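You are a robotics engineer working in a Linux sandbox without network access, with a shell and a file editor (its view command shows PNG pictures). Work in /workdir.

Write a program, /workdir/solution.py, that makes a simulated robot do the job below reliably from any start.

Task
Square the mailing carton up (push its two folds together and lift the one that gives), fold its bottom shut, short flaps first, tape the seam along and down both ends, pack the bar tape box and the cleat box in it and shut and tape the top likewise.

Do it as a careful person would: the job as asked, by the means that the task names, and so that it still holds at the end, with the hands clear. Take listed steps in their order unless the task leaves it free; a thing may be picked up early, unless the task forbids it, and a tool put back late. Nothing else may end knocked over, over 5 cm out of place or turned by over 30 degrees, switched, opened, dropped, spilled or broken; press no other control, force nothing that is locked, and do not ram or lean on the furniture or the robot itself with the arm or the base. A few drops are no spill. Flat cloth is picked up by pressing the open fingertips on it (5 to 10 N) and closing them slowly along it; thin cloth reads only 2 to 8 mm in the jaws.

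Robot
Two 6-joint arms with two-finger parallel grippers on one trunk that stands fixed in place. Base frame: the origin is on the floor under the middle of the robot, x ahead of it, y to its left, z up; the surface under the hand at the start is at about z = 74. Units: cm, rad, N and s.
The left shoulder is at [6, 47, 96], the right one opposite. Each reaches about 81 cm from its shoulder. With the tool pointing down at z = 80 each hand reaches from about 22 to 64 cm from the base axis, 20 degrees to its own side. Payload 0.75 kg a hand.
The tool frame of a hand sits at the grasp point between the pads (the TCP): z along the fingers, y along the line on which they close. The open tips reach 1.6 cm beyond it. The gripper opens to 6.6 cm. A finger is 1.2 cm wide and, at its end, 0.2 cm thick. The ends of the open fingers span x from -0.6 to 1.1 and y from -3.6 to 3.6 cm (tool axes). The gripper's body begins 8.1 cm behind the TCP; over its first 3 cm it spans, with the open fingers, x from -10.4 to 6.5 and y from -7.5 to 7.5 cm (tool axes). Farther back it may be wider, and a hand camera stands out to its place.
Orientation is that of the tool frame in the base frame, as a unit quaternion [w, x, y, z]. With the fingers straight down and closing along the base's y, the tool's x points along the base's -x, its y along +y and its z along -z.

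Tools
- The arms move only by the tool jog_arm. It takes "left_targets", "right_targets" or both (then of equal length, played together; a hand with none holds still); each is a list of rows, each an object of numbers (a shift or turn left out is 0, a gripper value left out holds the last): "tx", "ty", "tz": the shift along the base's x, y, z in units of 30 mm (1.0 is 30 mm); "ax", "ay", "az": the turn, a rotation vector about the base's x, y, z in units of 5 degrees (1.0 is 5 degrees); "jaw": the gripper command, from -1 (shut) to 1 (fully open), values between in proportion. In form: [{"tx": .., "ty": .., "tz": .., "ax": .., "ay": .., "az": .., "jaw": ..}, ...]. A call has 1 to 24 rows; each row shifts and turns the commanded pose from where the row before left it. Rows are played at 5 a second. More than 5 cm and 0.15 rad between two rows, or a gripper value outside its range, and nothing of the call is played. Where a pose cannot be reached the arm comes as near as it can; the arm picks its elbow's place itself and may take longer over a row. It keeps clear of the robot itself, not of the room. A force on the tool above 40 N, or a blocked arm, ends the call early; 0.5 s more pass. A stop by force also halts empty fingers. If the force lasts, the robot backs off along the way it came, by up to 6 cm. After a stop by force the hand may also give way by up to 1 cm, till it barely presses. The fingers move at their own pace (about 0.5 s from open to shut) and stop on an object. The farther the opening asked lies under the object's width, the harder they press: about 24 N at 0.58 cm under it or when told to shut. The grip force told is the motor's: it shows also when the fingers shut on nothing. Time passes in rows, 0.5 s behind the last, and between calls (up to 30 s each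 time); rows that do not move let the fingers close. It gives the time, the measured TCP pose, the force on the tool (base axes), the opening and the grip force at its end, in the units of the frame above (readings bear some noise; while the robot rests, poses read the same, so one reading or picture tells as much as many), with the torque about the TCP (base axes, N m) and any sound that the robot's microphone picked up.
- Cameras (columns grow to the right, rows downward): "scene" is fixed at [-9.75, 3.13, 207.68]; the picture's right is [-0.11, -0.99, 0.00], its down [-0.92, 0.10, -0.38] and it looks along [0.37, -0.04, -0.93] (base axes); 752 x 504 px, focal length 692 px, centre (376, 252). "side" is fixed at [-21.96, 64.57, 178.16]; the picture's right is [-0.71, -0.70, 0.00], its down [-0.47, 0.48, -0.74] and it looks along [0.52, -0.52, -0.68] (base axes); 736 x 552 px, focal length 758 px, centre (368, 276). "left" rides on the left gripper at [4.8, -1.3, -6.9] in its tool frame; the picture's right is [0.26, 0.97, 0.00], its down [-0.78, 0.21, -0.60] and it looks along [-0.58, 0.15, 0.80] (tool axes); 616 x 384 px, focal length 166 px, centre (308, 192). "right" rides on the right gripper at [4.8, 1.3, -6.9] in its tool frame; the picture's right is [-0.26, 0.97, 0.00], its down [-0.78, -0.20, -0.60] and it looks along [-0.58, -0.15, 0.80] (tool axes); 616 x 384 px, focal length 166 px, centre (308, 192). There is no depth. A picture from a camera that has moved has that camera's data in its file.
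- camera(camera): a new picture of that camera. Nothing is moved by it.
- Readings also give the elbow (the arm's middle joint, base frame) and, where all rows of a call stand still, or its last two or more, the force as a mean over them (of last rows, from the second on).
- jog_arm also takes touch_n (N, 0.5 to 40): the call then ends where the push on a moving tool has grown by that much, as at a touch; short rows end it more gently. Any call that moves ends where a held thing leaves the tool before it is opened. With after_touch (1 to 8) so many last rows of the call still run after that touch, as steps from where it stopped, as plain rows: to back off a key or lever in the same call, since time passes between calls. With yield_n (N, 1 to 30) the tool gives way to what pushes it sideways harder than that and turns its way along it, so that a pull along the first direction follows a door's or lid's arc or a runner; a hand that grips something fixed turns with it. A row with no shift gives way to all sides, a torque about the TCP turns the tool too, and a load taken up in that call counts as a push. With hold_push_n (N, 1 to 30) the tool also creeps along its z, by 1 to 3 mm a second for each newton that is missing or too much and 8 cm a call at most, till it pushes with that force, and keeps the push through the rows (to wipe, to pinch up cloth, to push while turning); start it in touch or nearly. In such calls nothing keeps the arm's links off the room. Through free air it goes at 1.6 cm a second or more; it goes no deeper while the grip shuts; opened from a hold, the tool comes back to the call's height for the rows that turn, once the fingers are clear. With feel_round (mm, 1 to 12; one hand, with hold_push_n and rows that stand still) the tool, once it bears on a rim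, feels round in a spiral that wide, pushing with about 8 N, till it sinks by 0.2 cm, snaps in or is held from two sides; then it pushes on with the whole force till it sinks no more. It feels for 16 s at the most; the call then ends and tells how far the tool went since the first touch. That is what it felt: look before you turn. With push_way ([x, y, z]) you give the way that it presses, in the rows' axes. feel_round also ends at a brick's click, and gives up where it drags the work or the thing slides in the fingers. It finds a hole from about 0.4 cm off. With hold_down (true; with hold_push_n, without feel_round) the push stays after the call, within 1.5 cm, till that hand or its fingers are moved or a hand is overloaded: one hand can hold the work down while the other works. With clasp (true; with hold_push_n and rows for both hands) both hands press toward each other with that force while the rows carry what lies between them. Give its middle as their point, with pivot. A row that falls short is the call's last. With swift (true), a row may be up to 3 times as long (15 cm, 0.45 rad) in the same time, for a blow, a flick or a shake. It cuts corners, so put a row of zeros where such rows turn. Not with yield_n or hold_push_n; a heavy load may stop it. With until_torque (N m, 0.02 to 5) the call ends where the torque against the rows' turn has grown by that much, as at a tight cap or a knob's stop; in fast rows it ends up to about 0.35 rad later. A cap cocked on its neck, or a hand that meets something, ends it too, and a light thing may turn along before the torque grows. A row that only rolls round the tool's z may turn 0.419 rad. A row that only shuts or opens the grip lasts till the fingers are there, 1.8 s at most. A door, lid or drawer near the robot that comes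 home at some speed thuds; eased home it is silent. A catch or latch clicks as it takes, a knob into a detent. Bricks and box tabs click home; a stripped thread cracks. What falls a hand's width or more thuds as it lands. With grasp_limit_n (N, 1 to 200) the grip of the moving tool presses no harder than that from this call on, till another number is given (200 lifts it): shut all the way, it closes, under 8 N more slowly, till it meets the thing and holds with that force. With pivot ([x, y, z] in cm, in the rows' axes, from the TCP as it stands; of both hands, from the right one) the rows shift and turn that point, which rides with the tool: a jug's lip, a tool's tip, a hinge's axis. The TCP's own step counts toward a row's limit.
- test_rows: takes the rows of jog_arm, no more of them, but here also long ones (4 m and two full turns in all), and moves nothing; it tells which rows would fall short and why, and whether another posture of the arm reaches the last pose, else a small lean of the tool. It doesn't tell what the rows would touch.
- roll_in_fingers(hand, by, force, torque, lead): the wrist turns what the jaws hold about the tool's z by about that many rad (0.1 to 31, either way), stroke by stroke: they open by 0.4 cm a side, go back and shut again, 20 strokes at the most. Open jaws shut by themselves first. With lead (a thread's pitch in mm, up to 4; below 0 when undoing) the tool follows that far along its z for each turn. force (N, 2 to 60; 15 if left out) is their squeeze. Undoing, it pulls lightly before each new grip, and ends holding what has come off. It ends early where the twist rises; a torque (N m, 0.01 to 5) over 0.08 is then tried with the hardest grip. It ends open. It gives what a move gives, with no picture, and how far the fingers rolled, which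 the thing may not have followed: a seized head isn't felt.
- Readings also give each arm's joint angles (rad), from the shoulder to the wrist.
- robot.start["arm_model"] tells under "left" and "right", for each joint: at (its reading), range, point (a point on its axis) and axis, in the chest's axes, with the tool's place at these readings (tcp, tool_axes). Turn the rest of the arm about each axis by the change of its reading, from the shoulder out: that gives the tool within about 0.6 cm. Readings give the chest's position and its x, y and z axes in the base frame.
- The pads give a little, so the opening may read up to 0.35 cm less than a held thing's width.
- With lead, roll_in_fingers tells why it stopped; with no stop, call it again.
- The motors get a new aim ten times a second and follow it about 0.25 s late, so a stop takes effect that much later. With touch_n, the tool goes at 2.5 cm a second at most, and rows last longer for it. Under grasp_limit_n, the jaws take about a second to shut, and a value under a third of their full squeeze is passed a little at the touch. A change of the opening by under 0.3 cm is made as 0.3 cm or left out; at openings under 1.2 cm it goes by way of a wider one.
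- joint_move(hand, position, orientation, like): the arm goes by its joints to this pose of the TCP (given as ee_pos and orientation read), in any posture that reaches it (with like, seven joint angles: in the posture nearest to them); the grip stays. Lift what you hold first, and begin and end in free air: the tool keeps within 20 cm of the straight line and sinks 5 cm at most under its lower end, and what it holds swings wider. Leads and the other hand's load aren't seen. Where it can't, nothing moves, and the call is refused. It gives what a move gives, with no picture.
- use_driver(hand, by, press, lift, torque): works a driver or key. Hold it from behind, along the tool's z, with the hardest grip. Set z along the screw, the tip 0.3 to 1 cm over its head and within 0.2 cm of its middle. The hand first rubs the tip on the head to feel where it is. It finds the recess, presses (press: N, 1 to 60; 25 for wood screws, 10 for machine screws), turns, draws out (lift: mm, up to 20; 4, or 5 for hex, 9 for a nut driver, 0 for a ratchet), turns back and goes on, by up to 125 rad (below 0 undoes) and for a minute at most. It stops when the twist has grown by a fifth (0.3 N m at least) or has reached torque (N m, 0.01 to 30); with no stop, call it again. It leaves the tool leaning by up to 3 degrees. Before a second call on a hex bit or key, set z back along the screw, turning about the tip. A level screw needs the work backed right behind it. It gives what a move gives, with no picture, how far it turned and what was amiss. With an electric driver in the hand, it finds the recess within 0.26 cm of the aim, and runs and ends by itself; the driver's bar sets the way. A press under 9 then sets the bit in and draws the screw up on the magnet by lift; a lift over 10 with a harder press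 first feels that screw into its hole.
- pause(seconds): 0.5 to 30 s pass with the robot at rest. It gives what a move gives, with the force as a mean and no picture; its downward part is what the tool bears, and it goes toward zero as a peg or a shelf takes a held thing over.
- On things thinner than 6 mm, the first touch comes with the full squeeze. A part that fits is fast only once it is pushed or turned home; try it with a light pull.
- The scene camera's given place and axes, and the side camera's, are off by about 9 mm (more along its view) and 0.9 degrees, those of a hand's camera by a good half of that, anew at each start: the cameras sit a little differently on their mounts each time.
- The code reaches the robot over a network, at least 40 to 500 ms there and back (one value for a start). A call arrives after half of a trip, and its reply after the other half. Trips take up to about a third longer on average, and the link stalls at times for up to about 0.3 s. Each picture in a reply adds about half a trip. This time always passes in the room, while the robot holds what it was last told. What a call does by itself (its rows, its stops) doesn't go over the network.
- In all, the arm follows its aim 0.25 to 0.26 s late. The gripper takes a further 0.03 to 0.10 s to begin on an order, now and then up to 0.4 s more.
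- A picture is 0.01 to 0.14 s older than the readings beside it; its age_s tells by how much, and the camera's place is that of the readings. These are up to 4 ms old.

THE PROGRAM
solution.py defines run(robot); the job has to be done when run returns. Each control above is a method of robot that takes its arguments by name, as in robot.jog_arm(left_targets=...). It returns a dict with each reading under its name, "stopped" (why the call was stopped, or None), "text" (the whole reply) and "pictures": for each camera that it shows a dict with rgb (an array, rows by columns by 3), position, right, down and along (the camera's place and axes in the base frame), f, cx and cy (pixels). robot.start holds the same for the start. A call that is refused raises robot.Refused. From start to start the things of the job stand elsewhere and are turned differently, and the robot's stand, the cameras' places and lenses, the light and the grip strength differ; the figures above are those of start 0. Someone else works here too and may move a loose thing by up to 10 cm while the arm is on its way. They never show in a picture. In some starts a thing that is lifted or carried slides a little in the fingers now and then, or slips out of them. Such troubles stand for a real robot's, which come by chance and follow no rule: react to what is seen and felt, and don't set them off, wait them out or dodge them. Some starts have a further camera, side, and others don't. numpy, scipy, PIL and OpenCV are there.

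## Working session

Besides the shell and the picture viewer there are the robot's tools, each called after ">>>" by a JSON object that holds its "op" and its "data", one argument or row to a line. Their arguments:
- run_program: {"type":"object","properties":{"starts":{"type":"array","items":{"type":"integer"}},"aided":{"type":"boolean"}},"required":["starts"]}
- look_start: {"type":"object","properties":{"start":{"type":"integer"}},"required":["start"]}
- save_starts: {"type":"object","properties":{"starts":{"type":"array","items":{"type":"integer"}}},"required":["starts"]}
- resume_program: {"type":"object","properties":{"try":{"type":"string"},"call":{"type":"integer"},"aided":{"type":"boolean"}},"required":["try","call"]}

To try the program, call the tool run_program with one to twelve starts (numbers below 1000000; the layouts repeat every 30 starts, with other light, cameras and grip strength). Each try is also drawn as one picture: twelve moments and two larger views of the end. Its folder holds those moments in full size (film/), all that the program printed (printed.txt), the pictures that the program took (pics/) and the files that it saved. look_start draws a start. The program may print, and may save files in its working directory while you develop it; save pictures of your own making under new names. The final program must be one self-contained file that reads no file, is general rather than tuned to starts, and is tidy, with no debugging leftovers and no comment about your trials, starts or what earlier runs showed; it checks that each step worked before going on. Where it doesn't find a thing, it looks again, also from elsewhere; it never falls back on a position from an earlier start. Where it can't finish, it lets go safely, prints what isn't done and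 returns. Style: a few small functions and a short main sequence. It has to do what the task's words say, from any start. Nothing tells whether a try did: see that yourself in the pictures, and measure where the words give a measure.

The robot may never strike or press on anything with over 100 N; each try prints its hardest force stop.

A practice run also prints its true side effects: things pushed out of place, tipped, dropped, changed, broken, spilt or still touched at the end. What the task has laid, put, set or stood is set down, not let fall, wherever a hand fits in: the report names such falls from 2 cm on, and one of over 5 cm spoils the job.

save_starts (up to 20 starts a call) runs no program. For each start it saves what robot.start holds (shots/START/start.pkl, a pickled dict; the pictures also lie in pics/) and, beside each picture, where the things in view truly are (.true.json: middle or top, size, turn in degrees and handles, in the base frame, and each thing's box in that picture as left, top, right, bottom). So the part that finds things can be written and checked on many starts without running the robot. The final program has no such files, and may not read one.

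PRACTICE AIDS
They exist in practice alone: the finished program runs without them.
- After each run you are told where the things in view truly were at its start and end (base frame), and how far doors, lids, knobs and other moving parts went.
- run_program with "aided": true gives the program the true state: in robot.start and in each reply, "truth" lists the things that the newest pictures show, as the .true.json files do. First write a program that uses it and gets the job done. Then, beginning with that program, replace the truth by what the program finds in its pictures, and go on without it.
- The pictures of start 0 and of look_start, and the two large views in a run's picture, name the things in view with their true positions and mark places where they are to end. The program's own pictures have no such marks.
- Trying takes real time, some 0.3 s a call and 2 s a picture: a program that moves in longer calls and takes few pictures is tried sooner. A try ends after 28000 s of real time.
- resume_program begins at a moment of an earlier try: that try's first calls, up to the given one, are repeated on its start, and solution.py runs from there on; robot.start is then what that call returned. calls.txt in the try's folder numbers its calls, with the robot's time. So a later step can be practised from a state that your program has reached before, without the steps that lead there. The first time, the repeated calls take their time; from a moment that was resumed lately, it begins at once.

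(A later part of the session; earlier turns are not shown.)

```bash
cd /workdir && cat src/c_job.py
```

```text
# ---------------------------------------------------------------- the job

def both(aims):
    """Ways for the two hands from a function of the hand's side, +1 or -1."""
    return {hand: aims(side) for hand, side in SIDES.items()}


def gun_raised(gun, angle):
    """The right hand's aim on the gun's handle, raised by the angle while the nose stays on the table."""
    point = gun.at(*HANDLE[:2], GUN_MIDDLE + 1.1) + gun.way(20 * (1 - cos(angle)), 0, 20 * sin(angle))
    return Aim(point, pointing(gun.yaw + 180, -0.45 * angle))


class Job:
    def __init__(self, robot):
        self.rig = Rig(robot)
        self.eye = Eye(robot)
        self.boxes = {}
        self.carton = self.gun = self.gun_home = self.front = None

    # ---- getting ready

    def survey(self):
        self.rig.fly(**both(lambda side: Aim(vec(12, 20 * side, 104), pointing(-78 * side, 0), OPEN)))
        self.front, self.carton, self.gun, self.boxes = self.eye.survey()
        for marks in (((36, 2, 89), (48, -22, 89)), ((48, 0, 89), (36, -20, 89))):
            self.rig.fly(**both(lambda side: tips(vec(*marks[side < 0]), pointing(-85 * side, 80, -90 * side), SHUT)))
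            self.eye.tips()
        self.gun_home = self.gun
        self.flat_place = Spot(max(44.5, self.front + 16), -9, -90)
        self.short_place = Spot(40, -6, 90)
        self.long_place = Spot(max(38.5, self.front + 8.5), -16.5, 178)

    def box_grasp(self, name, least_tilt, ahead):
        """The most upright grasp across the box that the left arm reaches with ease."""
        box = self.boxes[name] = self.boxes[name]._replace(yaw=wrap(self.boxes[name].yaw + 45, 180) - 45)
        for tilt in range(least_tilt, 55, 5):
            grasp = tips(box.at(ahead, 0, BOXES[name][2] - 1.4), pointing(box.yaw, tilt))
            if self.rig.left.stretch(grasp) < 57:
                break
        return grasp

    def take_box(self, name, least_tilt=0, ahead=0.0):
        """Lifts a box with the left hand; gives the hand's aim for it as a function of where it is to be."""
        rig = self.rig
        for hover in (11, 5):
            grasp = self.box_grasp(name, least_tilt, ahead)
            rig.fly(left=grasp.by(hover * (Z - grasp.R[:, 2]) / 2)._replace(jaws=OPEN))
            self.boxes[name] = self.eye.box(name, self.boxes[name])
        rig.move(1.5, left=self.box_grasp(name, least_tilt, ahead))
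        opening = rig.grip("left", SHUT, limit=12)
        require(abs(opening - BOXES[name][1]) < 0.7, f"the {name} is not in the hand")
        box, grasp = self.boxes[name], rig.left.pose
        offset = (turn(Z, -box.yaw) @ (grasp.p - box.at())) * (1, 0, 1)
        rig.shift("left", 8 * Z - 3 * grasp.R[:, 2] * (1, 1, 0))

        def holding(spot, z, roll=0):
            axes = turn(Z, spot.yaw) @ turn(X, roll)
            return Aim(spot.at(z=z) + axes @ offset, axes @ turn(Z, -box.yaw) @ grasp.R)
        return holding

    def park_box(self, name, place):
        rig = self.rig
        holding = self.take_box(name)
        rig.fly(left=holding(place, 7))
        rig.move(1.5, left=holding(place, 0))
        rig.grip("left", OPEN)
        rig.shift("left", 9 * Z)
        self.boxes[name] = self.eye.box(name, place)

    def clear_table(self):
        self.rig.stand_back()
        for name, place in (("cleat box", Spot(35.5, 27, -90)), ("bar tape box", Spot(52, 27, -90))):
            self.park_box(name, place)
        self.rig.stand_back(["left"])

    # ---- squaring the carton up

    def slide_flat(self, goal):
        """Shifts the flat carton under the right hand's fingertips."""
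        R = pointing(45, 0)
        start, end = (tips(Spot(spot.x, spot.y, self.carton.yaw).at(2.5, 0, 1.0), R, OPEN)
                      for spot in (self.carton, goal))
        self.rig.fly(right=start.by(5 * Z))
        drag = 3 * (end.p - start.p) / np.linalg.norm(end.p - start.p) - 7 * Z
        self.rig.move(1.2, right=[start, start._replace(push=-7 * Z), end._replace(push=drag), end.by(4 * Z)])
        self.rig.stand_back(["right"])

    def turn_flat(self, goal):
        """Turns the flat carton under a fingertip of each hand."""
        angle = np.clip(goal.yaw - self.carton.yaw, -42, 42)

        def aim(side, share, lift=0.0, push=0):
            heading = 90 + angle * (share - 0.5)
            middle = self.carton.towards(goal, share).at(z=1.0 + lift)
            R = turn(Z, angle * (share - 0.5)) @ pointing(-90 * side, 5)
            return tips(middle + 10 * side * vec(cos(heading), sin(heading), 0), R, SHUT, -push * Z)

        self.rig.fly(**both(lambda side: aim(side, 0, 5)))
        self.rig.move(1.0, **both(lambda side: [aim(side, 0)] + [aim(side, s, push=6) for s in (0, 0.33, 0.67, 1)]
                                  + [aim(side, 1, 4)]))
        self.rig.stand_back()

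    def lay_flat_straight(self):
        turning_place = Spot(39, -4, -90)
        for _ in range(8):
            self.carton = self.eye.flat(self.carton)
            if abs(self.carton.yaw + 90) > 7:
                if self.carton.near(turning_place, 3, 180):
                    self.turn_flat(turning_place)
                else:
                    self.slide_flat(turning_place)
            elif not self.carton.near(self.flat_place, 1.5, 180):
                self.slide_flat(self.flat_place)
            else:
                return
        raise Trouble("the flat carton does not come to its place")

    def loosen(self, front):
        """Holds the lower layer down by its longer flap and lifts the right fold off its dead point."""
        rig = self.rig
        pin_axes, wedge_axes = pointing(front.yaw + 90, 48, 90), pointing(front.yaw + 180, 55, 90)

        def pin(y, z):
            return tips(front.at(-3.5, y, z), pin_axes, OPEN, y=-3.5 * np.sign(pin_axes[2, 1]))

        def wedge(x, z):
            return tips(front.at(x, -10.8, z), wedge_axes, OPEN, y=-3.5 * np.sign(wedge_axes[2, 1]))

        rig.fly(left=[pin(-12, 14), pin(-13.6, 3.5)], right=[wedge(26, 14), wedge(26, 3.5)])
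        rig.move(1.0, left=pin(-13.6, 1.8), right=wedge(26, 1.8))
        table = rig.touch("left", -Z, 3.5)[2]
        wedge_height = (rig.touch("right", -Z, 3.5) - wedge(26, 0).p)[2]
        rig.fly(0.8, left=pin(-13.6, 2), right=wedge(26, wedge_height + 1))
        for y in (-13.4, -13.2, -13, -12.7, -12.4, -12, -11.6, -11.2):
            aim = pin(y, 0)
            aim.p[2] = rig.left.aim.p[2] + 0.7 * (table + 0.65 - rig.left.pose.p[2])
            rig.move(0.4, left=aim)
        lightly = rig.left.aim
        rig.shift("left", front.way(0, 0.3, -1.2), 0.4)
        require(0.12 < rig.left.pose.p[2] - table < 0.7, "the finger is not on the lower flap")
        rig.move(0.7, right=[wedge(x, z + wedge_height) for x, z in ((25, 0.1), (22.6, 0.1), (22.1, 1.2), (21.1, 5.2), (19.4, 8.2))])
        rig.wait(2)
        rig.move(1.0, right=[wedge(21.5, 3.5), wedge(27, 3)])
        rig.move(0.8, left=[lightly.by(0.3 * Z), lightly.by(front.way(0, -2.5, 0.6))])
        rig.fly(left=[rig.left.aim.by(3 * Z), pin(-13, 14)], right=wedge(28, 10))

    def push_folds(self, front, start):
        """Pushes the folds together and lifts the right one, on past square, as the corners spring back."""
        rig, found, front = self.rig, front, front._replace(y=min(front.y - 1, -7))

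        def stop(angle, push=4):
            """The left fingers at the foot of the left wall; they duck as it leans over them."""
            z, tilt = np.interp(angle, (80, 104), (0, 2.3)), np.interp(angle, (55, 104), (42, 67))
            return tips(front.at(z * cos(angle) / sin(angle) - LENGTH / 2 - 0.3, 0, z),
                        pointing(front.yaw, tilt), OPEN, front.way(push), x=0.6)

        def fold(angle, push=4, out=0.0):
            """The right fingers with their sides on the right fold, leaning as the right wall does."""
            tilt = np.interp(angle, (55, 70, 100, 130), (12, 8, -17, -8))
            drop = np.interp(angle, (30, 60, 100, 135), (2.5, 2.2, 2.5, 3.0))
            x = LENGTH / 2 + 0.2 + out + WIDTH * cos(angle) - drop * np.tan(np.radians(min(tilt, 90 - angle)))
            return tips(front.at(x, 0, max(1.5, WIDTH * sin(angle) - drop)),
                        pointing(front.yaw + 180, tilt), OPEN, front.way(-push), x=-0.6)

        behind = stop(start, 0).by(vec(0, found.y - front.y + 2, 0))
        rig.fly(left=[behind.by(6 * Z), behind.by(2.5 * Z)], right=fold(start, 0, 3).by(9 * Z))
        table = (rig.touch("left", -Z, 4) - behind.p) * Z
        rig.fly(0.8, left=behind.by(table + 0.8 * Z))
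        rig.move(0.7, left=[behind.by(table + 0.1 * Z), stop(start, 1).by(table + 0.1 * Z)])
        rig.move(1.0, right=[fold(start, 0, 3), fold(start, 0)])
        angles = np.linspace(start, 133, 12)
        rig.move(0.7, left=[stop(angle).by(table - 0.2 * Z) for angle in angles], right=[fold(angle) for angle in angles])
        rig.wait(3)
        rig.move(1.0, left=[stop(110, 0).by(table + front.way(-out, 0, up)) for out, up in ((2, 0), (5, 1), (6, 4))],
                 right=[fold(105, 0, 1).by(Z), fold(90, 0, 3).by(4 * Z), fold(90, 0, 5).by(8 * Z)])

    def bend(self):
        front, angle = self.eye.lying(self.carton)
        if angle < 5:
            self.loosen(front)
        elif angle < 80:
            self.push_folds(front, angle)
        self.rig.stand_back()
        self.carton = front

    def square_up(self):
        self.carton, angle = self.eye.lying(self.carton)
        require(abs(angle - 90) < 15, "the carton is not square")

    def stand_up(self):
        """Takes the lying carton by a bottom flap and stands it on its top flaps."""
        rig, lying = self.rig, self.carton
        heading = np.interp(lying.x, (42, 44.5), (34, 24))
        R, point = pointing(heading, 90, -90), lying.at(3, -10.7, WIDTH + 0.4)
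        rig.fly(right=[Aim(vec(28, -22, 100), pointing(heading, 55, -90), OPEN), Aim(point - 4.5 * R[:, 2], R)])
        rig.move(1.5, right=Aim(point, R))
        require(rig.grip("right", SHUT) > 0.1, "the flap is not in the hand")
        goal = Spot(self.short_place.x, min(lying.y, -7.5), lying.yaw)
        edge, middle = lying.at(0, DEPTH / 2 + LONG_FLAP), lying.at(z=WIDTH / 2 + 0.2)
        path = []
        for angle in range(10, 91, 10):
            tip = turn(lying.way(-1), angle)
            centre = lying.towards(goal, angle / 90).at(z=(tip @ (middle - edge))[2] + np.interp(angle, (40, 90), (0.6, 2)))
            path.append(Aim(centre + tip @ (point - middle), tip @ R))
        rig.move(2.0, right=path)
        rig.shift("right", -2 * Z, 0.7)
        rig.grip("right", 3.3)
        rig.shift("right", 4.5 * Z - 3 * Y)
        rig.stand_back(["right"])
        self.carton = self.eye.standing(goal._replace(yaw=goal.yaw + 180), "bottom")
        self.swing("bottom", self.short_place)

    # ---- shutting an end

    def swing(self, end, goal):
        """Carries the carton to a place by one of its upright long flaps."""
        rig = self.rig
        for _ in range(3):
            if self.carton.near(goal, 2.5, 7):
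                return

            def aim(spot, lift):
                return Aim(spot.at(-4, WIDTH / 2, RIM[end] + 5.5 + lift), pointing(spot.yaw, 10, 180))

            rig.fly(right=aim(self.carton, 5)._replace(jaws=4.5))
            rig.move(1.5, right=aim(self.carton, 0))
            require(rig.grip("right", SHUT) > 0.1, "the flap is not in the hand")
            rig.move(1.5, right=[aim(self.carton.towards(goal, share), 1.5) for share in np.linspace(0, 1, 7)])
            rig.move(0.7, right=aim(goal, 0))
            rig.grip("right", 3.3)
            rig.shift("right", 5 * Z)
            rig.stand_back(["right"])
            self.carton = self.eye.standing(goal, end)
        raise Trouble("the carton does not come to its place")

    def fold_short_flaps(self, end):
        """Folds both short flaps in at once and pinches them far past level, so that they stay level."""
        rig, carton = self.rig, self.carton

        def way(*points, jaws=OPEN):
            def aims(side):
                R = turn(carton.way(0, 1), 8 * side) @ pointing(carton.yaw - 90, 15)
                return [tips(carton.at(side * (LENGTH / 2 - inward), -2.5, RIM[end] + z), R, jaws)
                        for inward, z in points]
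            return both(aims)

        rig.fly(**way((-6, 10)))
        rig.move(1.0, **way((-6, 4.8), (-1.5, 4.6), (0.8, 3), (1, 0), (1, -3.4)))
        with suppress(Slipped):
            rig.move(rest=3, limit=200, **way((0.5, -3.4), jaws=1.7))
        rig.wait(3)
        rig.move(rest=2, **way((1, -3.4)))
        rig.move(2.0, **way((1, 3), (0, 10)))
        rig.stand_back()
        self.carton = self.eye.standing(carton, end)

    def holding(self, end, x, y, z, down=0, inward=0):
        """The left hand's aim with its nearer fingertip over the carton."""
        R = pointing(-64, 52)
        return tips(self.carton.at(-x, -y, RIM[end] + 0.25 + z), R, OPEN, self.carton.way(0, inward, -down),
                    y=-3.3 * np.sign(R[0, 1]))

    def fold_long_flaps(self, end):
        """Folds both long flaps in at once and leaves a left fingertip on each."""
        self.swing(end, self.long_place)
        rig, carton = self.rig, self.carton

        def left(*place):
            return self.holding(end, *place)

        def right(x, y, z, down=0, inward=0):
            return tips(carton.at(-x, y, RIM[end] + 0.25 + z), pointing(carton.yaw - 100, 40), SHUT,
                        carton.way(0, -inward, -down))

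        arc = [(WIDTH / 2 - 5 * sin(a) - 0.3 * cos(a), 5 * cos(a) - 0.3 * sin(a), 3.5 * sin(a), 3 * cos(a))
               for a in (20, 40, 58)]
        rig.fly(left=[left(0, 15, 12), left(0, 10, 5)], right=[right(0, 11, 12), right(0, 10, 5)])
        rig.move(1.0, left=[left(0, *place) for place in arc], right=[right(0, *place) for place in arc])
        rig.move(1.0, right=[right(0, 3, 0.8, 4), right(0, 3.2, 0, 9)])
        rig.move(1.0, left=[left(-2.5, 1, 2.2, 2), left(-3.5, -2.2, 2, 2), left(-3.5, -2.2, 0, 20)])
        rig.move(right=[right(0, 3.4, 2), right(0, 12, 12)])
        rig.stand_back(["right"])
        self.carton = self.eye.shut(carton, end)

    # ---- the tape gun

    def take_gun(self):
        """Lifts the gun by its handle, so that it hangs nose down with the handle's end against the hand."""
        rig = self.rig
        for hover in (12, 5):
            rig.fly(right=gun_raised(self.gun, 0).by(hover * Z)._replace(jaws=OPEN))
            self.gun = self.eye.gun(self.gun)
        rig.move(1.2, right=gun_raised(self.gun, 0))
        require(1.7 < rig.grip("right", SHUT, limit=11) < 2.8, "the gun is not in the hand")
        rig.right.load = GUN_WEIGHT
        raised = gun_raised(self.gun, 45).by(2 * Z)
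        seated = raised._replace(R=pointing(self.gun.yaw + 180, -30))
        rig.move(1.5, 4, rest=2, right=[gun_raised(self.gun, angle) for angle in (15, 30, 45)] + [raised, seated])
        rig.grip("right", SHUT)
        rig.shift("right", 8 * Z)

    def put_gun_back(self):
        rig, home = self.rig, self.gun_home
        rig.fly(2, 4.5, right=gun_raised(home, 45).by(6 * Z))
        rig.move(1.5, 4, right=gun_raised(home, 35))
        rig.right.load = 0.0
        rig.move(1.5, 4, rest=2, limit=11, right=[gun_raised(home, 18), gun_raised(home, 0).by(-0.3 * Z)])
        rig.grip("right", OPEN)
        rig.shift("right", 10 * Z)
        self.gun = self.eye.gun(home)

    def rolling(self, end, x, z, pitch, down=0, inward=0):
        """The right hand's aim with the roller x beyond the carton's middle and z above its lid."""
        along, across = self.carton.way(-1), self.carton.way(0, -1)
        gun = turn(along, GUN_LEAN) @ np.column_stack([cos(pitch) * Z + sin(pitch) * along,
                                                       sin(pitch) * Z - cos(pitch) * along, -across])
        roller, axes = self.held_gun
        R = gun @ axes.T
        return Aim(self.carton.at(-x, -0.07 * down, RIM[end] + 0.25 + z) - R @ roller, R,
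                   push=-down * Z - inward * np.sign(x) * along)

    def meet_wall(self, end, x, z, pitch):
        """Moves the roller in from x till the wrist feels it press on the end wall; tells the x aimed at."""
        rig = self.rig
        rig.move(1.0, 3.0, rest=2, right=self.rolling(end, x, z, pitch))
        free = rig.right.torque
        for x in x - np.sign(x) * np.arange(2.0, 10.0, 0.7):
            rig.move(0.7, rest=1, right=self.rolling(end, x, z, pitch))
            if abs((rig.right.torque - free) @ self.carton.way(0, 1)) > 0.022 * (rig.right.pose.p[2] - TABLE - RIM[end] - z):
                return x
        raise Trouble("the roller does not meet the end wall")

    def roll_lid(self, end, stops):
        """Rolls along the seam, and keeps the pressure by following the lid's height as it is felt."""
        rig, z = self.rig, 1.2
        for x in stops:
            rig.move(1.0, 3.0, rest=1, right=self.rolling(end, x, z, 163, down=12))
            if x > -7:
                z += np.clip(rig.right.pose.p[2] - rig.right.aim.p[2], -1, 1)
        return z - 1.2

    def tape(self, end):
        rig = self.rig

        def roll(*points):
            rig.move(1.0, 3.0, rest=2, right=[self.rolling(end, *point) for point in points])

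        self.held_gun = self.eye.held_gun(rig.right.pose)
        rig.fly(2, 4.5, right=[self.rolling(end, 12, 5, 165).by(-18 * Y), self.rolling(end, 12, 4, 165).by(-6 * Y)])
        self.held_gun = self.eye.held_gun(rig.right.pose)
        roll((14, 2.5, 165))
        x = self.meet_wall(end, 14, -5, 172)
        roll((x, -5, 175, 0, 4))
        roll((x, -1, 175, 0, 4))
        roll((x + 1.5, 2.4, 168), (x - 1.5, 2.4, 165))
        self.roll_lid(end, (x - 1.8, x - 4.5))
        rig.move(1.5, left=[self.holding(end, -3.5, -2.2, 2), self.holding(end, -1, 5, 2),
                            self.holding(end, -1, 5, 0, 20)])
        self.carton = self.eye.shut(self.carton, end)
        lid = self.roll_lid(end, (2, -2, -6, -14))
        roll((-14.5, lid, 145), (-14.5, lid - 1.2, 122))
        x = self.meet_wall(end, -14.5, lid - 1.2, 122)
        roll((x, lid - 1.2, 122, 0, 4))
        roll((x, lid - 4.5, 122, 0, 4))
        low = rig.right.aim
        rig.move(0.6, right=[low.by(self.carton.way(0, aside)) for aside in (2.5, -2.5, 0)])
        roll((-10, lid - 6, 140), (-12, lid - 6, 155))
        roll((-18, -3, 155), (-18, 5, 160))

    def finish_tape(self, end):
        self.put_gun_back()
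        self.rig.stand_back()
        self.carton = self.eye.shut(self.carton, end)

    # ---- turning over and packing

    def turn_over(self):
        """Clasps the carton between the hands' fingertips and rolls it over."""
        rig, start = self.rig, Spot(self.carton.x, max(self.carton.y, -15), wrap(self.carton.yaw, 180))
        aside = start.y - self.carton.y
        goal, middle = Spot(40, -8, 0), (RIM["bottom"] + 0.25) / 2

        def way(*points):
            def aim(side, share, lift, gap, push=0):
                spot = start.towards(goal, share)
                R = turn(Z, spot.yaw) @ turn(X, 3 * side) @ turn(Y, 270 - 180 * share) @ pointing(-90 * side, 90)
                point = spot.at(0, side * (WIDTH / 2 + 0.2 + gap), middle + lift)
                return tips(point, R, 2.0, spot.way(0, -side * push))
            return both(lambda side: [aim(side, *point) for point in points])

        rig.fly(left=way((0, 14, 8), (0, 3, 3))["left"], right=way((0, 14, 8 + aside), (0, 3, 3 + aside))["right"])
        rig.move(0.8, **way((0, 0.4, 1.5), (0, 0.4, 0), (0, 0.4, 0, 7)))
        rig.move(1.5, **way(*[(share, 6, 0, 7) for share in np.linspace(0, 1, 13)]))
        rig.move(0.8, **way((1, 0.2, 0, 7), (1, 0.2, 0), (1, 1, 3)))
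        rig.move(**way((1, 14, 8)))
        rig.stand_back()
        self.carton = self.eye.standing(goal._replace(yaw=180), "top")

    def pack_box(self, name, entry, aside, roll):
        """Takes a box in lengthwise, turns it across and sets it down; the hand leans to get near an end."""
        rig, (length, width, _) = self.rig, BOXES[name]
        lengthwise = self.carton._replace(yaw=self.carton.yaw - 180)
        across = lengthwise._replace(yaw=lengthwise.yaw + 90).moved((WIDTH - length) / 2 - 1)
        inside, place, floor = across.moved(0, entry), across.moved(0, aside), 2 * BOARD + width / 2 * abs(sin(roll))
        holding = self.take_box(name, 25, 3.3)
        rig.fly(left=[rig.left.aim.by(12 * Z), holding(lengthwise, 19.5)])
        rig.move(1.5, left=[holding(lengthwise.towards(across, share), 15) for share in (0, 0.25, 0.5, 0.75, 1)]
                 + [holding(inside, 6), holding(inside, floor + 1.7, roll / 2), holding(place, floor + 1.7, roll)])
        rig.touch("left", -Z, 3)
        rig.grip("left", OPEN)
        rig.move(1.5, left=[holding(place, 4.5, roll), holding(across, 8), holding(across, 19.5)])
        rig.stand_back(["left"])
        self.carton = self.eye.standing(self.carton, "top")

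    def pack(self):
        self.swing("top", self.short_place._replace(y=0))
        self.pack_box("cleat box", -2, -4.9, -18)
        self.pack_box("bar tape box", 1.5, 0.5, 0)


GUN_LEAN = 3


def steps(job):
    return [("survey", job.survey), ("clear", job.clear_table), ("lay", job.lay_flat_straight), 
            ("loosen", job.bend), ("push", job.bend), ("bend", job.bend), ("square", job.square_up), ("stand", job.stand_up),
            ("short1", lambda: job.fold_short_flaps("bottom")), ("long1", lambda: job.fold_long_flaps("bottom")),
            ("gun1", job.take_gun), ("tape1", lambda: job.tape("bottom")), ("back1", lambda: job.finish_tape("bottom")),
            ("over", job.turn_over), ("pack", job.pack),
            ("short2", lambda: job.fold_short_flaps("top")), ("long2", lambda: job.fold_long_flaps("top")),
            ("gun2", job.take_gun), ("tape2", lambda: job.tape("top")), ("back2", lambda: job.finish_tape("top"))]
```

```bash
cd /workdir && cat dev/wrap.py && cat dev/prep
```

```text
"development wrapper: logging, checkpoints, truth"
import sys,pickle,traceback,os,cv2,numpy as np,core,time
from core import *
np.set_printoptions(precision=2,suppress=True,linewidth=220,floatmode='maxprec')
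A=np.array
class Proxy:
    def __init__(s,rb): s.rb=rb; s.start=rb.start; s.Refused=rb.Refused; s.n=0; s.truth={}; s.last=rb.start; s.note(rb.start); s.fresh=set()
    def note(s,r):
        s.fresh=set()
        for t in r.get('truth') or []: s.truth[t['name']]=t; s.fresh.add(t['name'])
    def call(s,f,**k):
        r=getattr(s.rb,f)(**k); s.n+=1; s.note(r)
        if f!='camera': s.last=r
        else: s.pic=r['pictures'][k['camera']]; s.cam=k['camera']
        for k in r:
            if 'out of reach' in k: print('SHORT',k[:5],r[k][:110])
        if r.get('stopped'): print('STOP',r['stopped'][:120])
        if r.get('sound'): print('SOUND',r['sound'])
        return r
    def jog_arm(s,**k): return s.call('jog_arm',**k)
    def pause(s,**k): return s.call('pause',**k)
    def camera(s,**k): return s.call('camera',**k)
    def T(s,n): return s.truth.get(n) or s.truth.get('mailing carton '+n)
def state(P):
    c=P.T('mailing carton'); t=''
    for e in('bottom','top'): t+=' '+e[0]+':'+','.join('%.0f'%P.T(f'{w} {e} flap')['now'] if P.T(f'{w} {e} flap') else '?' for w in('left','right','front','back'))
    zs='  z:'+','.join('%.1f'%(P.T(w+' wall')['centre'][2]-74) if f'mailing carton {w} wall' in P.fresh else '-' for w in('left','back','right'))
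    t=zs+t
    return f"box {c['centre']} yaw {c['yaw']:.0f} tilt {c['tilt']} wall {(P.T('left wall') or {}).get('now')}{t}" if c else ''
def gun_frame(P,R):
    g=P.T('red tape gun'); c=A(g['centre']); d=c-g['handles'][0]; d/=np.linalg.norm(d); n=np.cross(d,-R[:,1]); n/=np.linalg.norm(n); e=np.cross(n,d); a=np.arctan2(1.73,9.37)
    G=np.column_stack([d*np.cos(a)-e*np.sin(a),d*np.sin(a)+e*np.cos(a),n]); return c+G@ROLLER,G
class Truth:
    "what Eye tells, from the true state"
    def __init__(s,P): s.P=P
    def cams(s,m,a):
        return [c for c in {'box':['left'],'gun':['right'],'held_gun':['right','scene'],'tips':['side','scene'],'survey':['side','scene']}.get(m,['scene']) if c in s.P.start['pictures'] or c!='side']
    def tips(s): return None
    def spot(s,n): t=s.P.T(n); return Spot(*t['centre'][:2],t['yaw'])
    def survey(s): return FRONT.get(int(os.getcwd().split('start')[-1])%30 if 'start' in os.getcwd() else 0,22),s.flat(None),s.gun(None),{n:s.spot(n) for n in BOXES}
    def box(s,n,guess): return s.spot(n)
    def gun(s,guess):
        if not s.P.T('red tape gun'):
            import glob,json
            n=int(os.getcwd().split('start')[-1])%30
            for f in glob.glob(f'/workdir/shots/{n}/pics/*.true.json'):
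                for t in json.load(open(f))['things']:
                    if t['name']=='red tape gun': return Spot(*t['centre'][:2],t['yaw'])
            return Spot(45,-55,15)
        return s.spot('red tape gun')
    def flat(s,guess): return s.spot('mailing carton').moved(7)
    def lying(s,guess): return s.spot('mailing carton'),next(abs(k-s.P.T(w+' wall')['now']) for w,k in(('left',0),('right',0),('back',180)) if f'mailing carton {w} wall' in s.P.fresh)
    def standing(s,guess,end):
        f=s.P.T('mailing carton'); c=(A(f['centre'])+s.P.T('back wall')['centre'])/2 if {'mailing carton','mailing carton back wall'}<=s.P.fresh else s.P.T('inside')['top']
        return Spot(c[0],c[1],guess.yaw+wrap(s.P.T('inside')['yaw']-guess.yaw,180))
    shut=standing
    def held_gun(s,pose):
        r,G=gun_frame(s.P,pose.R); t=pose.R.T@G[:,0]
        print('   held: roller',pose.R.T@(r-pose.p),'beta %.0f play %.0f'%(np.degrees(np.arctan2(t[0],t[2])),np.degrees(np.arcsin(t[1]))))
        return pose.R.T@(r-pose.p),pose.R.T@G
FRONT={0: 25.75, 1: 30.5, 2: 25.25, 3: 23.125, 4: 24.75, 5: 27.4375, 6: 26.75, 7: 23.75, 8: 21.0, 9: 26.5, 10: 30.75, 11: 30.0, 12: 6.6875, 13: 30.0, 14: 16.5, 15: 21.0, 16: 28.25, 17: 25.25, 18: 28.5, 19: 31.25, 20: 31.5, 21: 16.5, 22: 23.0, 23: 26.0, 24: 24.0, 25: 29.75, 26: 24.25, 27: 26.5, 28: 24.75, 29: 29.5}
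def save_pic(P,name,extra=None):
    d=dict(P.pic); cv2.imwrite(name+'.png',d.pop('rgb')[...,::-1])
    pickle.dump(dict(cam=d,name=P.cam,truth={k:P.truth[k] for k in P.fresh},**(extra or {})),open(name+'.pk','wb'))
class Spy:
    def __init__(s,P,job,mode): s.P,s.job,s.mode,s.real=P,job,mode,job.eye; s.true=Truth(P)
    def __getattr__(s,m):
        def f(*a):
            for c in s.true.cams(m,a):
                s.P.camera(camera=c); save_pic(s.P,'%03d_%s'%(s.P.n,m+('_'+c if m in('held_gun','tips','survey') else '')),dict(args=a,poses={h:tuple(x.pose[:2]) for h,x in s.job.rig.arms.items()}))
            v=getattr(s.true,m)(*a)
            if m not in('held_gun','tips'): print('  see',s.P.n,m,rnd(v),state(s.P) if m not in('box','gun') else '')
            return v
        return f
def rnd(v):
    if isinstance(v,dict): return {k:rnd(x) for k,x in v.items()}
    if isinstance(v,(tuple,list)): return tuple(rnd(x) for x in v)
    return round(float(v),1) if np.isscalar(v) and not isinstance(v,str) else v
def inspect(P,job,end):
    c=job.carton; rig=job.rig; z=RIM[end]
    try:
        for name,a in (('near',Aim(c.at(17,3,z+2),pointing(50,25,-45))),('far',Aim(c.at(-20,4,z+1),pointing(190,-30)))):
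            rig.fly(right=[Aim(c.at(0,14,z+9),pointing(70,30)),a.by(7*Z),a]); P.camera(camera='right'); save_pic(P,'i_'+end+'_'+name,dict(carton=c,pose=tuple(rig.right.pose[:2]))); rig.shift('right',7*Z)
        rig.stand_back(['right'])
    except Trouble as e: print('inspect',e)
def run(robot,cfg):
    sys.stdout=open('log.txt','w',buffering=1); P=Proxy(robot); job=Job(P); t0=time.time()
    if 'from' in cfg:
        ck=pickle.load(open(cfg['from'],'rb')); P.n=ck['n']; P.truth=ck['truth']; job.__dict__.update(ck['job']); job.eye.__dict__.update(ck.get('eye',{}))
        if 'call' in cfg: P.n=int(cfg['call'])
        else:
            for h,a in job.rig.arms.items(): a.__dict__.update(ck['arms'][h])
        cfg['step']=cfg.get('at',cfg['step'])
    eye=job.eye; job.eye=Spy(P,job,cfg.get('eye','truth')); watch=cfg.get('watch','').split(','); move=Rig.move; cur=['x']
    def logged(s,*a,**k):
        try: move(s,*a,**k)
        finally:
            fr=[f for f in traceback.extract_stack() if f.filename.endswith('core.py') and f.name not in('fly','shift','grip','move','stand_back','roll','run','<lambda>','touch')]
            w=cur[0] in watch or (fr and fr[-1].name in watch); r=P.last; t=''
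            for h in SIDES:
                if h in k:
                    m=s.arms[h]; t+=f" {h[0].upper()} {np.round(m.pose.p,1)} d{np.round(m.pose.p-m.aim.p,1)} F{np.round(r[h+'_force'])} T{m.torque} w{m.opening}"
            line=f"#{P.n} {fr[-1].name if fr else ''}:{fr[-1].lineno if fr else ''}{t}"; open('moves.txt','a').write(line+'\n')
            if w and not any(f.name in('fly','stand_back') for f in traceback.extract_stack()):
                P.camera(camera=cfg.get('cam','scene')); save_pic(P,'w%03d'%P.n); print(line)
                if cur[0].startswith('tape') and s.right.opening<3 and 'right' in k:
                    p,G=gun_frame(P,s.right.pose.R); c=Truth(P).standing(job.carton,0); C=turn(Z,c.yaw+180); x=C.T@G[:,0]; t=s.right.pose.R.T@G[:,0]
                    print('      roller',np.round(C.T@(p-c.at(z=RIM['bottom' if cur[0][-1]=='1' else 'top']+.25)),1),'u %.0f lean %.0f beta %.0f play %.0f'%(180-np.degrees(np.arctan2(x[0],-x[2])),np.degrees(np.arcsin(x[1])),np.degrees(np.arctan2(t[0],t[2])),np.degrees(np.arcsin(t[1]))),rnd(c))
                else: print('     ',state(P),*([(P.T(n)['centre'],P.T(n)['yaw'],P.T(n)['tilt']) for n in BOXES if n in P.fresh] if cur[0] in('pack','short2') else []))
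    def split(s,*a,**k):
        hs=[h for h in SIDES if h in k]; fr=[f.name for f in traceback.extract_stack()]
        if all(isinstance(k[h],list) for h in hs) and set(fr)&set(cfg.get('split','').split(',')) and 'fly' not in fr:
            for i in range(max(len(k[h]) for h in hs)): logged(s,*a,**{**k,**{h:k[h][min(i,len(k[h])-1)] for h in hs}})
        else: logged(s,*a,**k)
    Rig.move=split
    go='from' not in cfg
    try:
        if "x" in cfg: exec(cfg["x"],globals(),dict(job=job,P=P,rig=job.rig))
        for name,step in steps(job):
            go=go or name==cfg['step']
            if not go: continue
            cur[0]=name
            pickle.dump(dict(n=P.n,truth=P.truth,job={k:v for k,v in job.__dict__.items() if k not in('rig','eye')},eye={k:v for k,v in eye.__dict__.items() if k not in('robot','rig')},arms={h:dict(a.__dict__) for h,a in job.rig.arms.items()}),open(f'ck_{name}.pkl','wb')); open(f'ck_{name}.n','w').write(str(P.n))
            if name==cfg.get('to'): break
            print('==',name,P.n,'t',P.last.get('time_s'),'real %.0f'%(time.time()-t0)); step()
            if name.startswith('back') and cfg.get('inspect')=='both': inspect(P,job,'bottom' if name=='back1' else 'top')
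    except Trouble as e:
        print('TROUBLE',cur[0],e,[(f.name,f.lineno) for f in traceback.extract_tb(e.__traceback__)[1:]])
        P.camera(camera='scene'); save_pic(P,'trouble'); print(state(P))
    except Exception: traceback.print_exc(file=sys.stdout)
    if cfg.get('inspect') in RIM: inspect(P,job,cfg['inspect'])
    print('end',P.n,'real %.0f'%(time.time()-t0))
#!/usr/bin/env python3
"prep [from=TRY:step] [to=step] [watch=a,b] [eye=truth|both|real] [x=...]: sets up the dev solution.py"
import sys,json,os,glob,pickle
os.system('/workdir/dev/build'); cfg=dict(a.split('=',1) for a in sys.argv[1:])
if 'from' in cfg:
    t,s=cfg['from'].split(':'); f=glob.glob(f'/workdir/runs/{t}*/ck_{s}.pkl')[0]; cfg['from']=f; cfg['step']=s
    print('resume',f.split('/')[-2],'call',int(open(f[:-4]+'.n').read()))
open('/workdir/solution.py','w').write(f"import sys; sys.path.insert(0,'/workdir/dev')\nimport wrap\ndef run(robot): wrap.run(robot,{cfg!r})\n")
os.system('cp /workdir/dev/core.py /workdir/hist/core_%03d.py'%(int(sorted(os.listdir('/workdir/runs'))[-1][:3])+1))
```

```bash
cd /workdir && ls runs | tail -8 && ls runs/097* runs/098* && cat runs/097*/log.txt | cut -c1-220 | head -120
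```

```text
093_start13
093_start5
093_start9
094_start9
095_start9
096_start9
097_start9
098_start9
runs/097_start9:
173_held_gun_right.pk
173_held_gun_right.png
174_held_gun_scene.pk
174_held_gun_scene.png
178_held_gun_right.pk
178_held_gun_right.png
179_held_gun_scene.pk
179_held_gun_scene.png
202_shut.pk
202_shut.png
calls.txt
ck_back1.n
ck_back1.pkl
ck_tape1.n
ck_tape1.pkl
film
film.png
log.txt
moves.txt
pics
printed.txt
solution.py
w181.pk
w181.png
w183.pk
w183.png
w185.pk
w185.png
w187.pk
w187.png
w189.pk
w189.png
w191.pk
w191.png
w193.pk
w193.png
w195.pk
w195.png
w197.pk
w197.png
w199.pk
w199.png
w201.pk
w201.png
w204.pk
w204.png
w206.pk
w206.png
w208.pk
w208.png
w210.pk
w210.png
w212.pk
w212.png
w214.pk
w214.png
w216.pk
w216.png
w218.pk
w218.png
w220.pk
w220.png
w222.pk
w222.png
w224.pk
w224.png
w226.pk
w226.png
w228.pk
w228.png
w230.pk
w230.png

runs/098_start9:
173_held_gun_right.pk
173_held_gun_right.png
174_held_gun_scene.pk
174_held_gun_scene.png
178_held_gun_right.pk
178_held_gun_right.png
179_held_gun_scene.pk
179_held_gun_scene.png
191_shut.pk
191_shut.png
213_gun.pk
213_gun.png
216_shut.pk
216_shut.png
calls.txt
ck_back1.n
ck_back1.pkl
ck_over.n
ck_over.pkl
ck_tape1.n
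ck_tape1.pkl
film
film.png
i_bottom_far.pk
i_bottom_far.png
i_bottom_near.pk
i_bottom_near.png
log.txt
moves.txt
pics
printed.txt
solution.py
== tape1 172 t 318.7 real 0
   held: roller [ 9.56  3.85 18.48] beta 27 play 0
   held: roller [ 7.13  3.51 18.95] beta 21 play 1
#180 tape:672 R [ 51.9 -19.1 114.2] d[ 0.2 -0.1 -0.1] F[-14.  -7. -14.] T[0.07 0.04 0.07] w2.16
      roller [13.8 -0.3  2.2] u 166 lean 2 beta 21 play 2 (40.2, -16.0, 171.0)
#182 meet_wall:646 R [ 54.1 -19.7 106.9] d[-0.1 -0.3 -0. ] F[-1.  1. -1.] T[-0.14  0.23 -0.09] w2.16
      roller [13.7 -0.2 -5.2] u 172 lean 3 beta 21 play 1 (40.2, -16.0, 171.0)
#184 meet_wall:649 R [ 52.3 -19.2 106.3] d[ 0.2 -0.1 -0.6] F[15.  7.  1.] T[-0.08  0.28  0.11] w2.16
      roller [11.7 -0.2 -5.7] u 173 lean 3 beta 21 play 2 (40.2, -16.0, 171.0)
#186 meet_wall:649 R [ 52.  -19.6 106.5] d[ 0.5 -0.6 -0.4] F[16.  5. -1.] T[-0.04 -0.07  0.13] w2.16
      roller [11.6 -0.6 -5.6] u 172 lean 2 beta 21 play 2 (40.2, -16.0, 171.0)
#188 meet_wall:649 R [ 51.6 -19.8 106.6] d[ 0.8 -0.9 -0.4] F[17.  7. -0.] T[-0.05 -0.36  0.12] w2.16
      roller [11.8 -0.7 -5.5] u 171 lean 3 beta 21 play 1 (40.2, -16.0, 171.0)
#190 tape:674 R [ 52.  -19.3 107. ] d[ 0.1 -0.3  0.1] F[ -9.  -6. -10.] T[-0.31 -0.95 -0.09] w2.2
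      roller [11.7 -0.2 -5.1] u 172 lean 4 beta 21 play -2 (40.3, -15.8, 171.0)
#192 tape:675 R [ 52.1 -19.2 111. ] d[ 0.2 -0.2  0.1] F[-11.  -8. -13.] T[ 0.   -0.66  0.12] w2.2
      roller [11.5 -0.1 -1.1] u 172 lean 4 beta 21 play -1 (40.3, -15.8, 171.0)
#194 tape:676 R [ 47.2 -18.4 113.9] d[ 0.4 -0.2 -0.3] F[14.  7.  4.] T[-0.11  0.33  0.08] w2.16
      roller [ 9.4 -0.5  1.8] u 165 lean 2 beta 21 play 1 (40.3, -15.8, 171.0)
#196 roll_lid:658 R [ 46.2 -17.8 113.2] d[ 0.3 -0.6  0.3] F[ 4.  1. 10.] T[-0.17 -0.09  0.08] w2.16
      roller [ 9.3 -0.6  1.2] u 162 lean 2 beta 22 play 1 (40.3, -15.5, 171.0)
#198 roll_lid:658 R [ 43.8 -17.4 113.2] d[ 0.5 -0.6  0. ] F[ 7.  4. 10.] T[-0.06 -0.33  0.14] w2.16
      roller [ 6.6 -0.6  1.1] u 163 lean 1 beta 21 play 2 (40.3, -15.5, 171.0)
#200 tape:678 L [42.6 -8.4 92.9] d[ 0.2 -0.1  0.5] F[-4.  5. 29.] T[-0.39  0.85 -0.1 ] w6.59
      box [39.3, -22.6, 86.1] yaw -9 tilt 90 wall 89.9  z:12.1,12.1,12.1 b:101,101,91,91 t:-1,1,0,5
  see 202 shut (40.3, -15.5, 171.0) box [39.3, -22.6, 86.1] yaw -9 tilt 90 wall 89.9  z:12.1,12.1,12.1 b:101,101,91,91 t:-1,1,0,5
#203 roll_lid:658 R [ 39.7 -16.2 113.3] d[ 0.3 -0.5  0.4] F[ 6.  4. 10.] T[-0.11 -0.32  0.14] w2.16
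      roller [ 2.3 -0.1  1.1] u 163 lean 1 beta 22 play 2 (40.3, -15.5, 171.0)
#205 roll_lid:658 R [ 35.9 -15.5 113.3] d[ 0.5 -0.4  0.1] F[6. 4. 9.] T[ 0.07 -0.33  0.17] w2.16
      roller [-1.7 -0.1  1.1] u 163 lean 1 beta 22 play 1 (40.3, -15.6, 171.0)
#207 roll_lid:658 R [ 31.7 -14.8 113.4] d[ 0.2 -0.3  0.1] F[6. 5. 8.] T[ 0.1  -0.29  0.13] w2.16
      roller [-6.4 -0.1  1.1] u 163 lean 1 beta 22 play 2 (40.3, -15.6, 171.0)
#209 roll_lid:658 R [ 23.4 -13.4 112.1] d[-0.1 -0.2 -1.3] F[4. 7. 0.] T[0.14 0.16 0.1 ] w2.16
      roller [-15.7  -1.2  -0.4] u 165 lean -2 beta 23 play 3 (40.3, -15.6, 171.0)
#211 tape:682 R [ 10.6 -11.8 104.9] d[ 0.1 -0.2  0.8] F[ 1.  1. -0.] T[-0.04  0.52  0.13] w2.16
      roller [-13.8  -2.8  -1.4] u 122 lean -4 beta 27 play 3 (40.3, -15.6, 171.0)
#213 meet_wall:646 R [ 10.6 -11.8 104.8] d[ 0.1 -0.2  0.8] F[ 2.  1. -1.] T[-0.02  0.56  0.09] w2.16
      roller [-13.8  -2.6  -1.4] u 122 lean -3 beta 26 play 3 (40.3, -15.7, 171.0)
#215 meet_wall:649 R [ 12.6 -12.2 104.9] d[ 0.1 -0.3  0.8] F[-5.  7. -4.] T[ 0.1   0.43 -0.24] w2.16
      roller [-12.   -2.8  -1.5] u 123 lean -4 beta 27 play 3 (40.3, -15.7, 171.0)
#217 meet_wall:649 R [ 13.1 -12.3 104.8] d[-0.1 -0.3  0.8] F[-5.  7. -5.] T[ 0.07  0.57 -0.21] w2.16
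      roller [-11.6  -2.6  -1.8] u 123 lean -3 beta 26 play 4 (40.3, -15.7, 171.0)
#219 meet_wall:649 R [ 13.4 -12.4 104.8] d[-0.5 -0.2  0.7] F[-6.  8. -4.] T[ 0.09  0.78 -0.28] w2.16
      roller [-11.8  -2.6  -2.3] u 125 lean -4 beta 27 play 5 (40.3, -15.7, 171.0)
#221 meet_wall:649 R [ 14.  -12.4 104.8] d[-0.6 -0.2  0.7] F[-8.  8. -3.] T[ 0.09  0.96 -0.24] w2.2
      roller [-11.7  -2.4  -2.9] u 127 lean -3 beta 27 play 7 (40.3, -15.7, 171.0)
#223 tape:684 R [ 14.4 -12.4 104.8] d[-0.2 -0.2  0.8] F[-8.  3. -5.] T[0.19 1.41 0.03] w2.27
      roller [-11.8  -2.   -3.3] u 129 lean -3 beta 26 play 9 (40.3, -15.7, 172.0)
#225 tape:685 R [ 14.3 -12.4 101.3] d[-0.2 -0.2  0.5] F[-8.  2.  2.] T[ 0.01  1.56 -0.24] w2.27
      roller [-11.8  -2.3  -6.6] u 129 lean -4 beta 26 play 9 (40.3, -15.7, 172.0)
#227 tape:686 R [ 22.5 -14.1 106. ] d[-0.1 -0.2  0.4] F[-3.  0. -6.] T[-0.05  0.23 -0.07] w2.23
      roller [-14.9  -0.8  -6.6] u 162 lean 0 beta 24 play 9 (40.3, -15.7, 172.0)
#229 tape:687 R [ 18.4 -13.3 116.7] d[ 0.  -0.1  0.2] F[ -2.  -7. -10.] T[ 0.17  0.1  -0.07] w2.23
      roller [-20.7  -0.6   3.9] u 166 lean 0 beta 23 play 9 (40.3, -15.7, 172.0)
end 230 real 172
```

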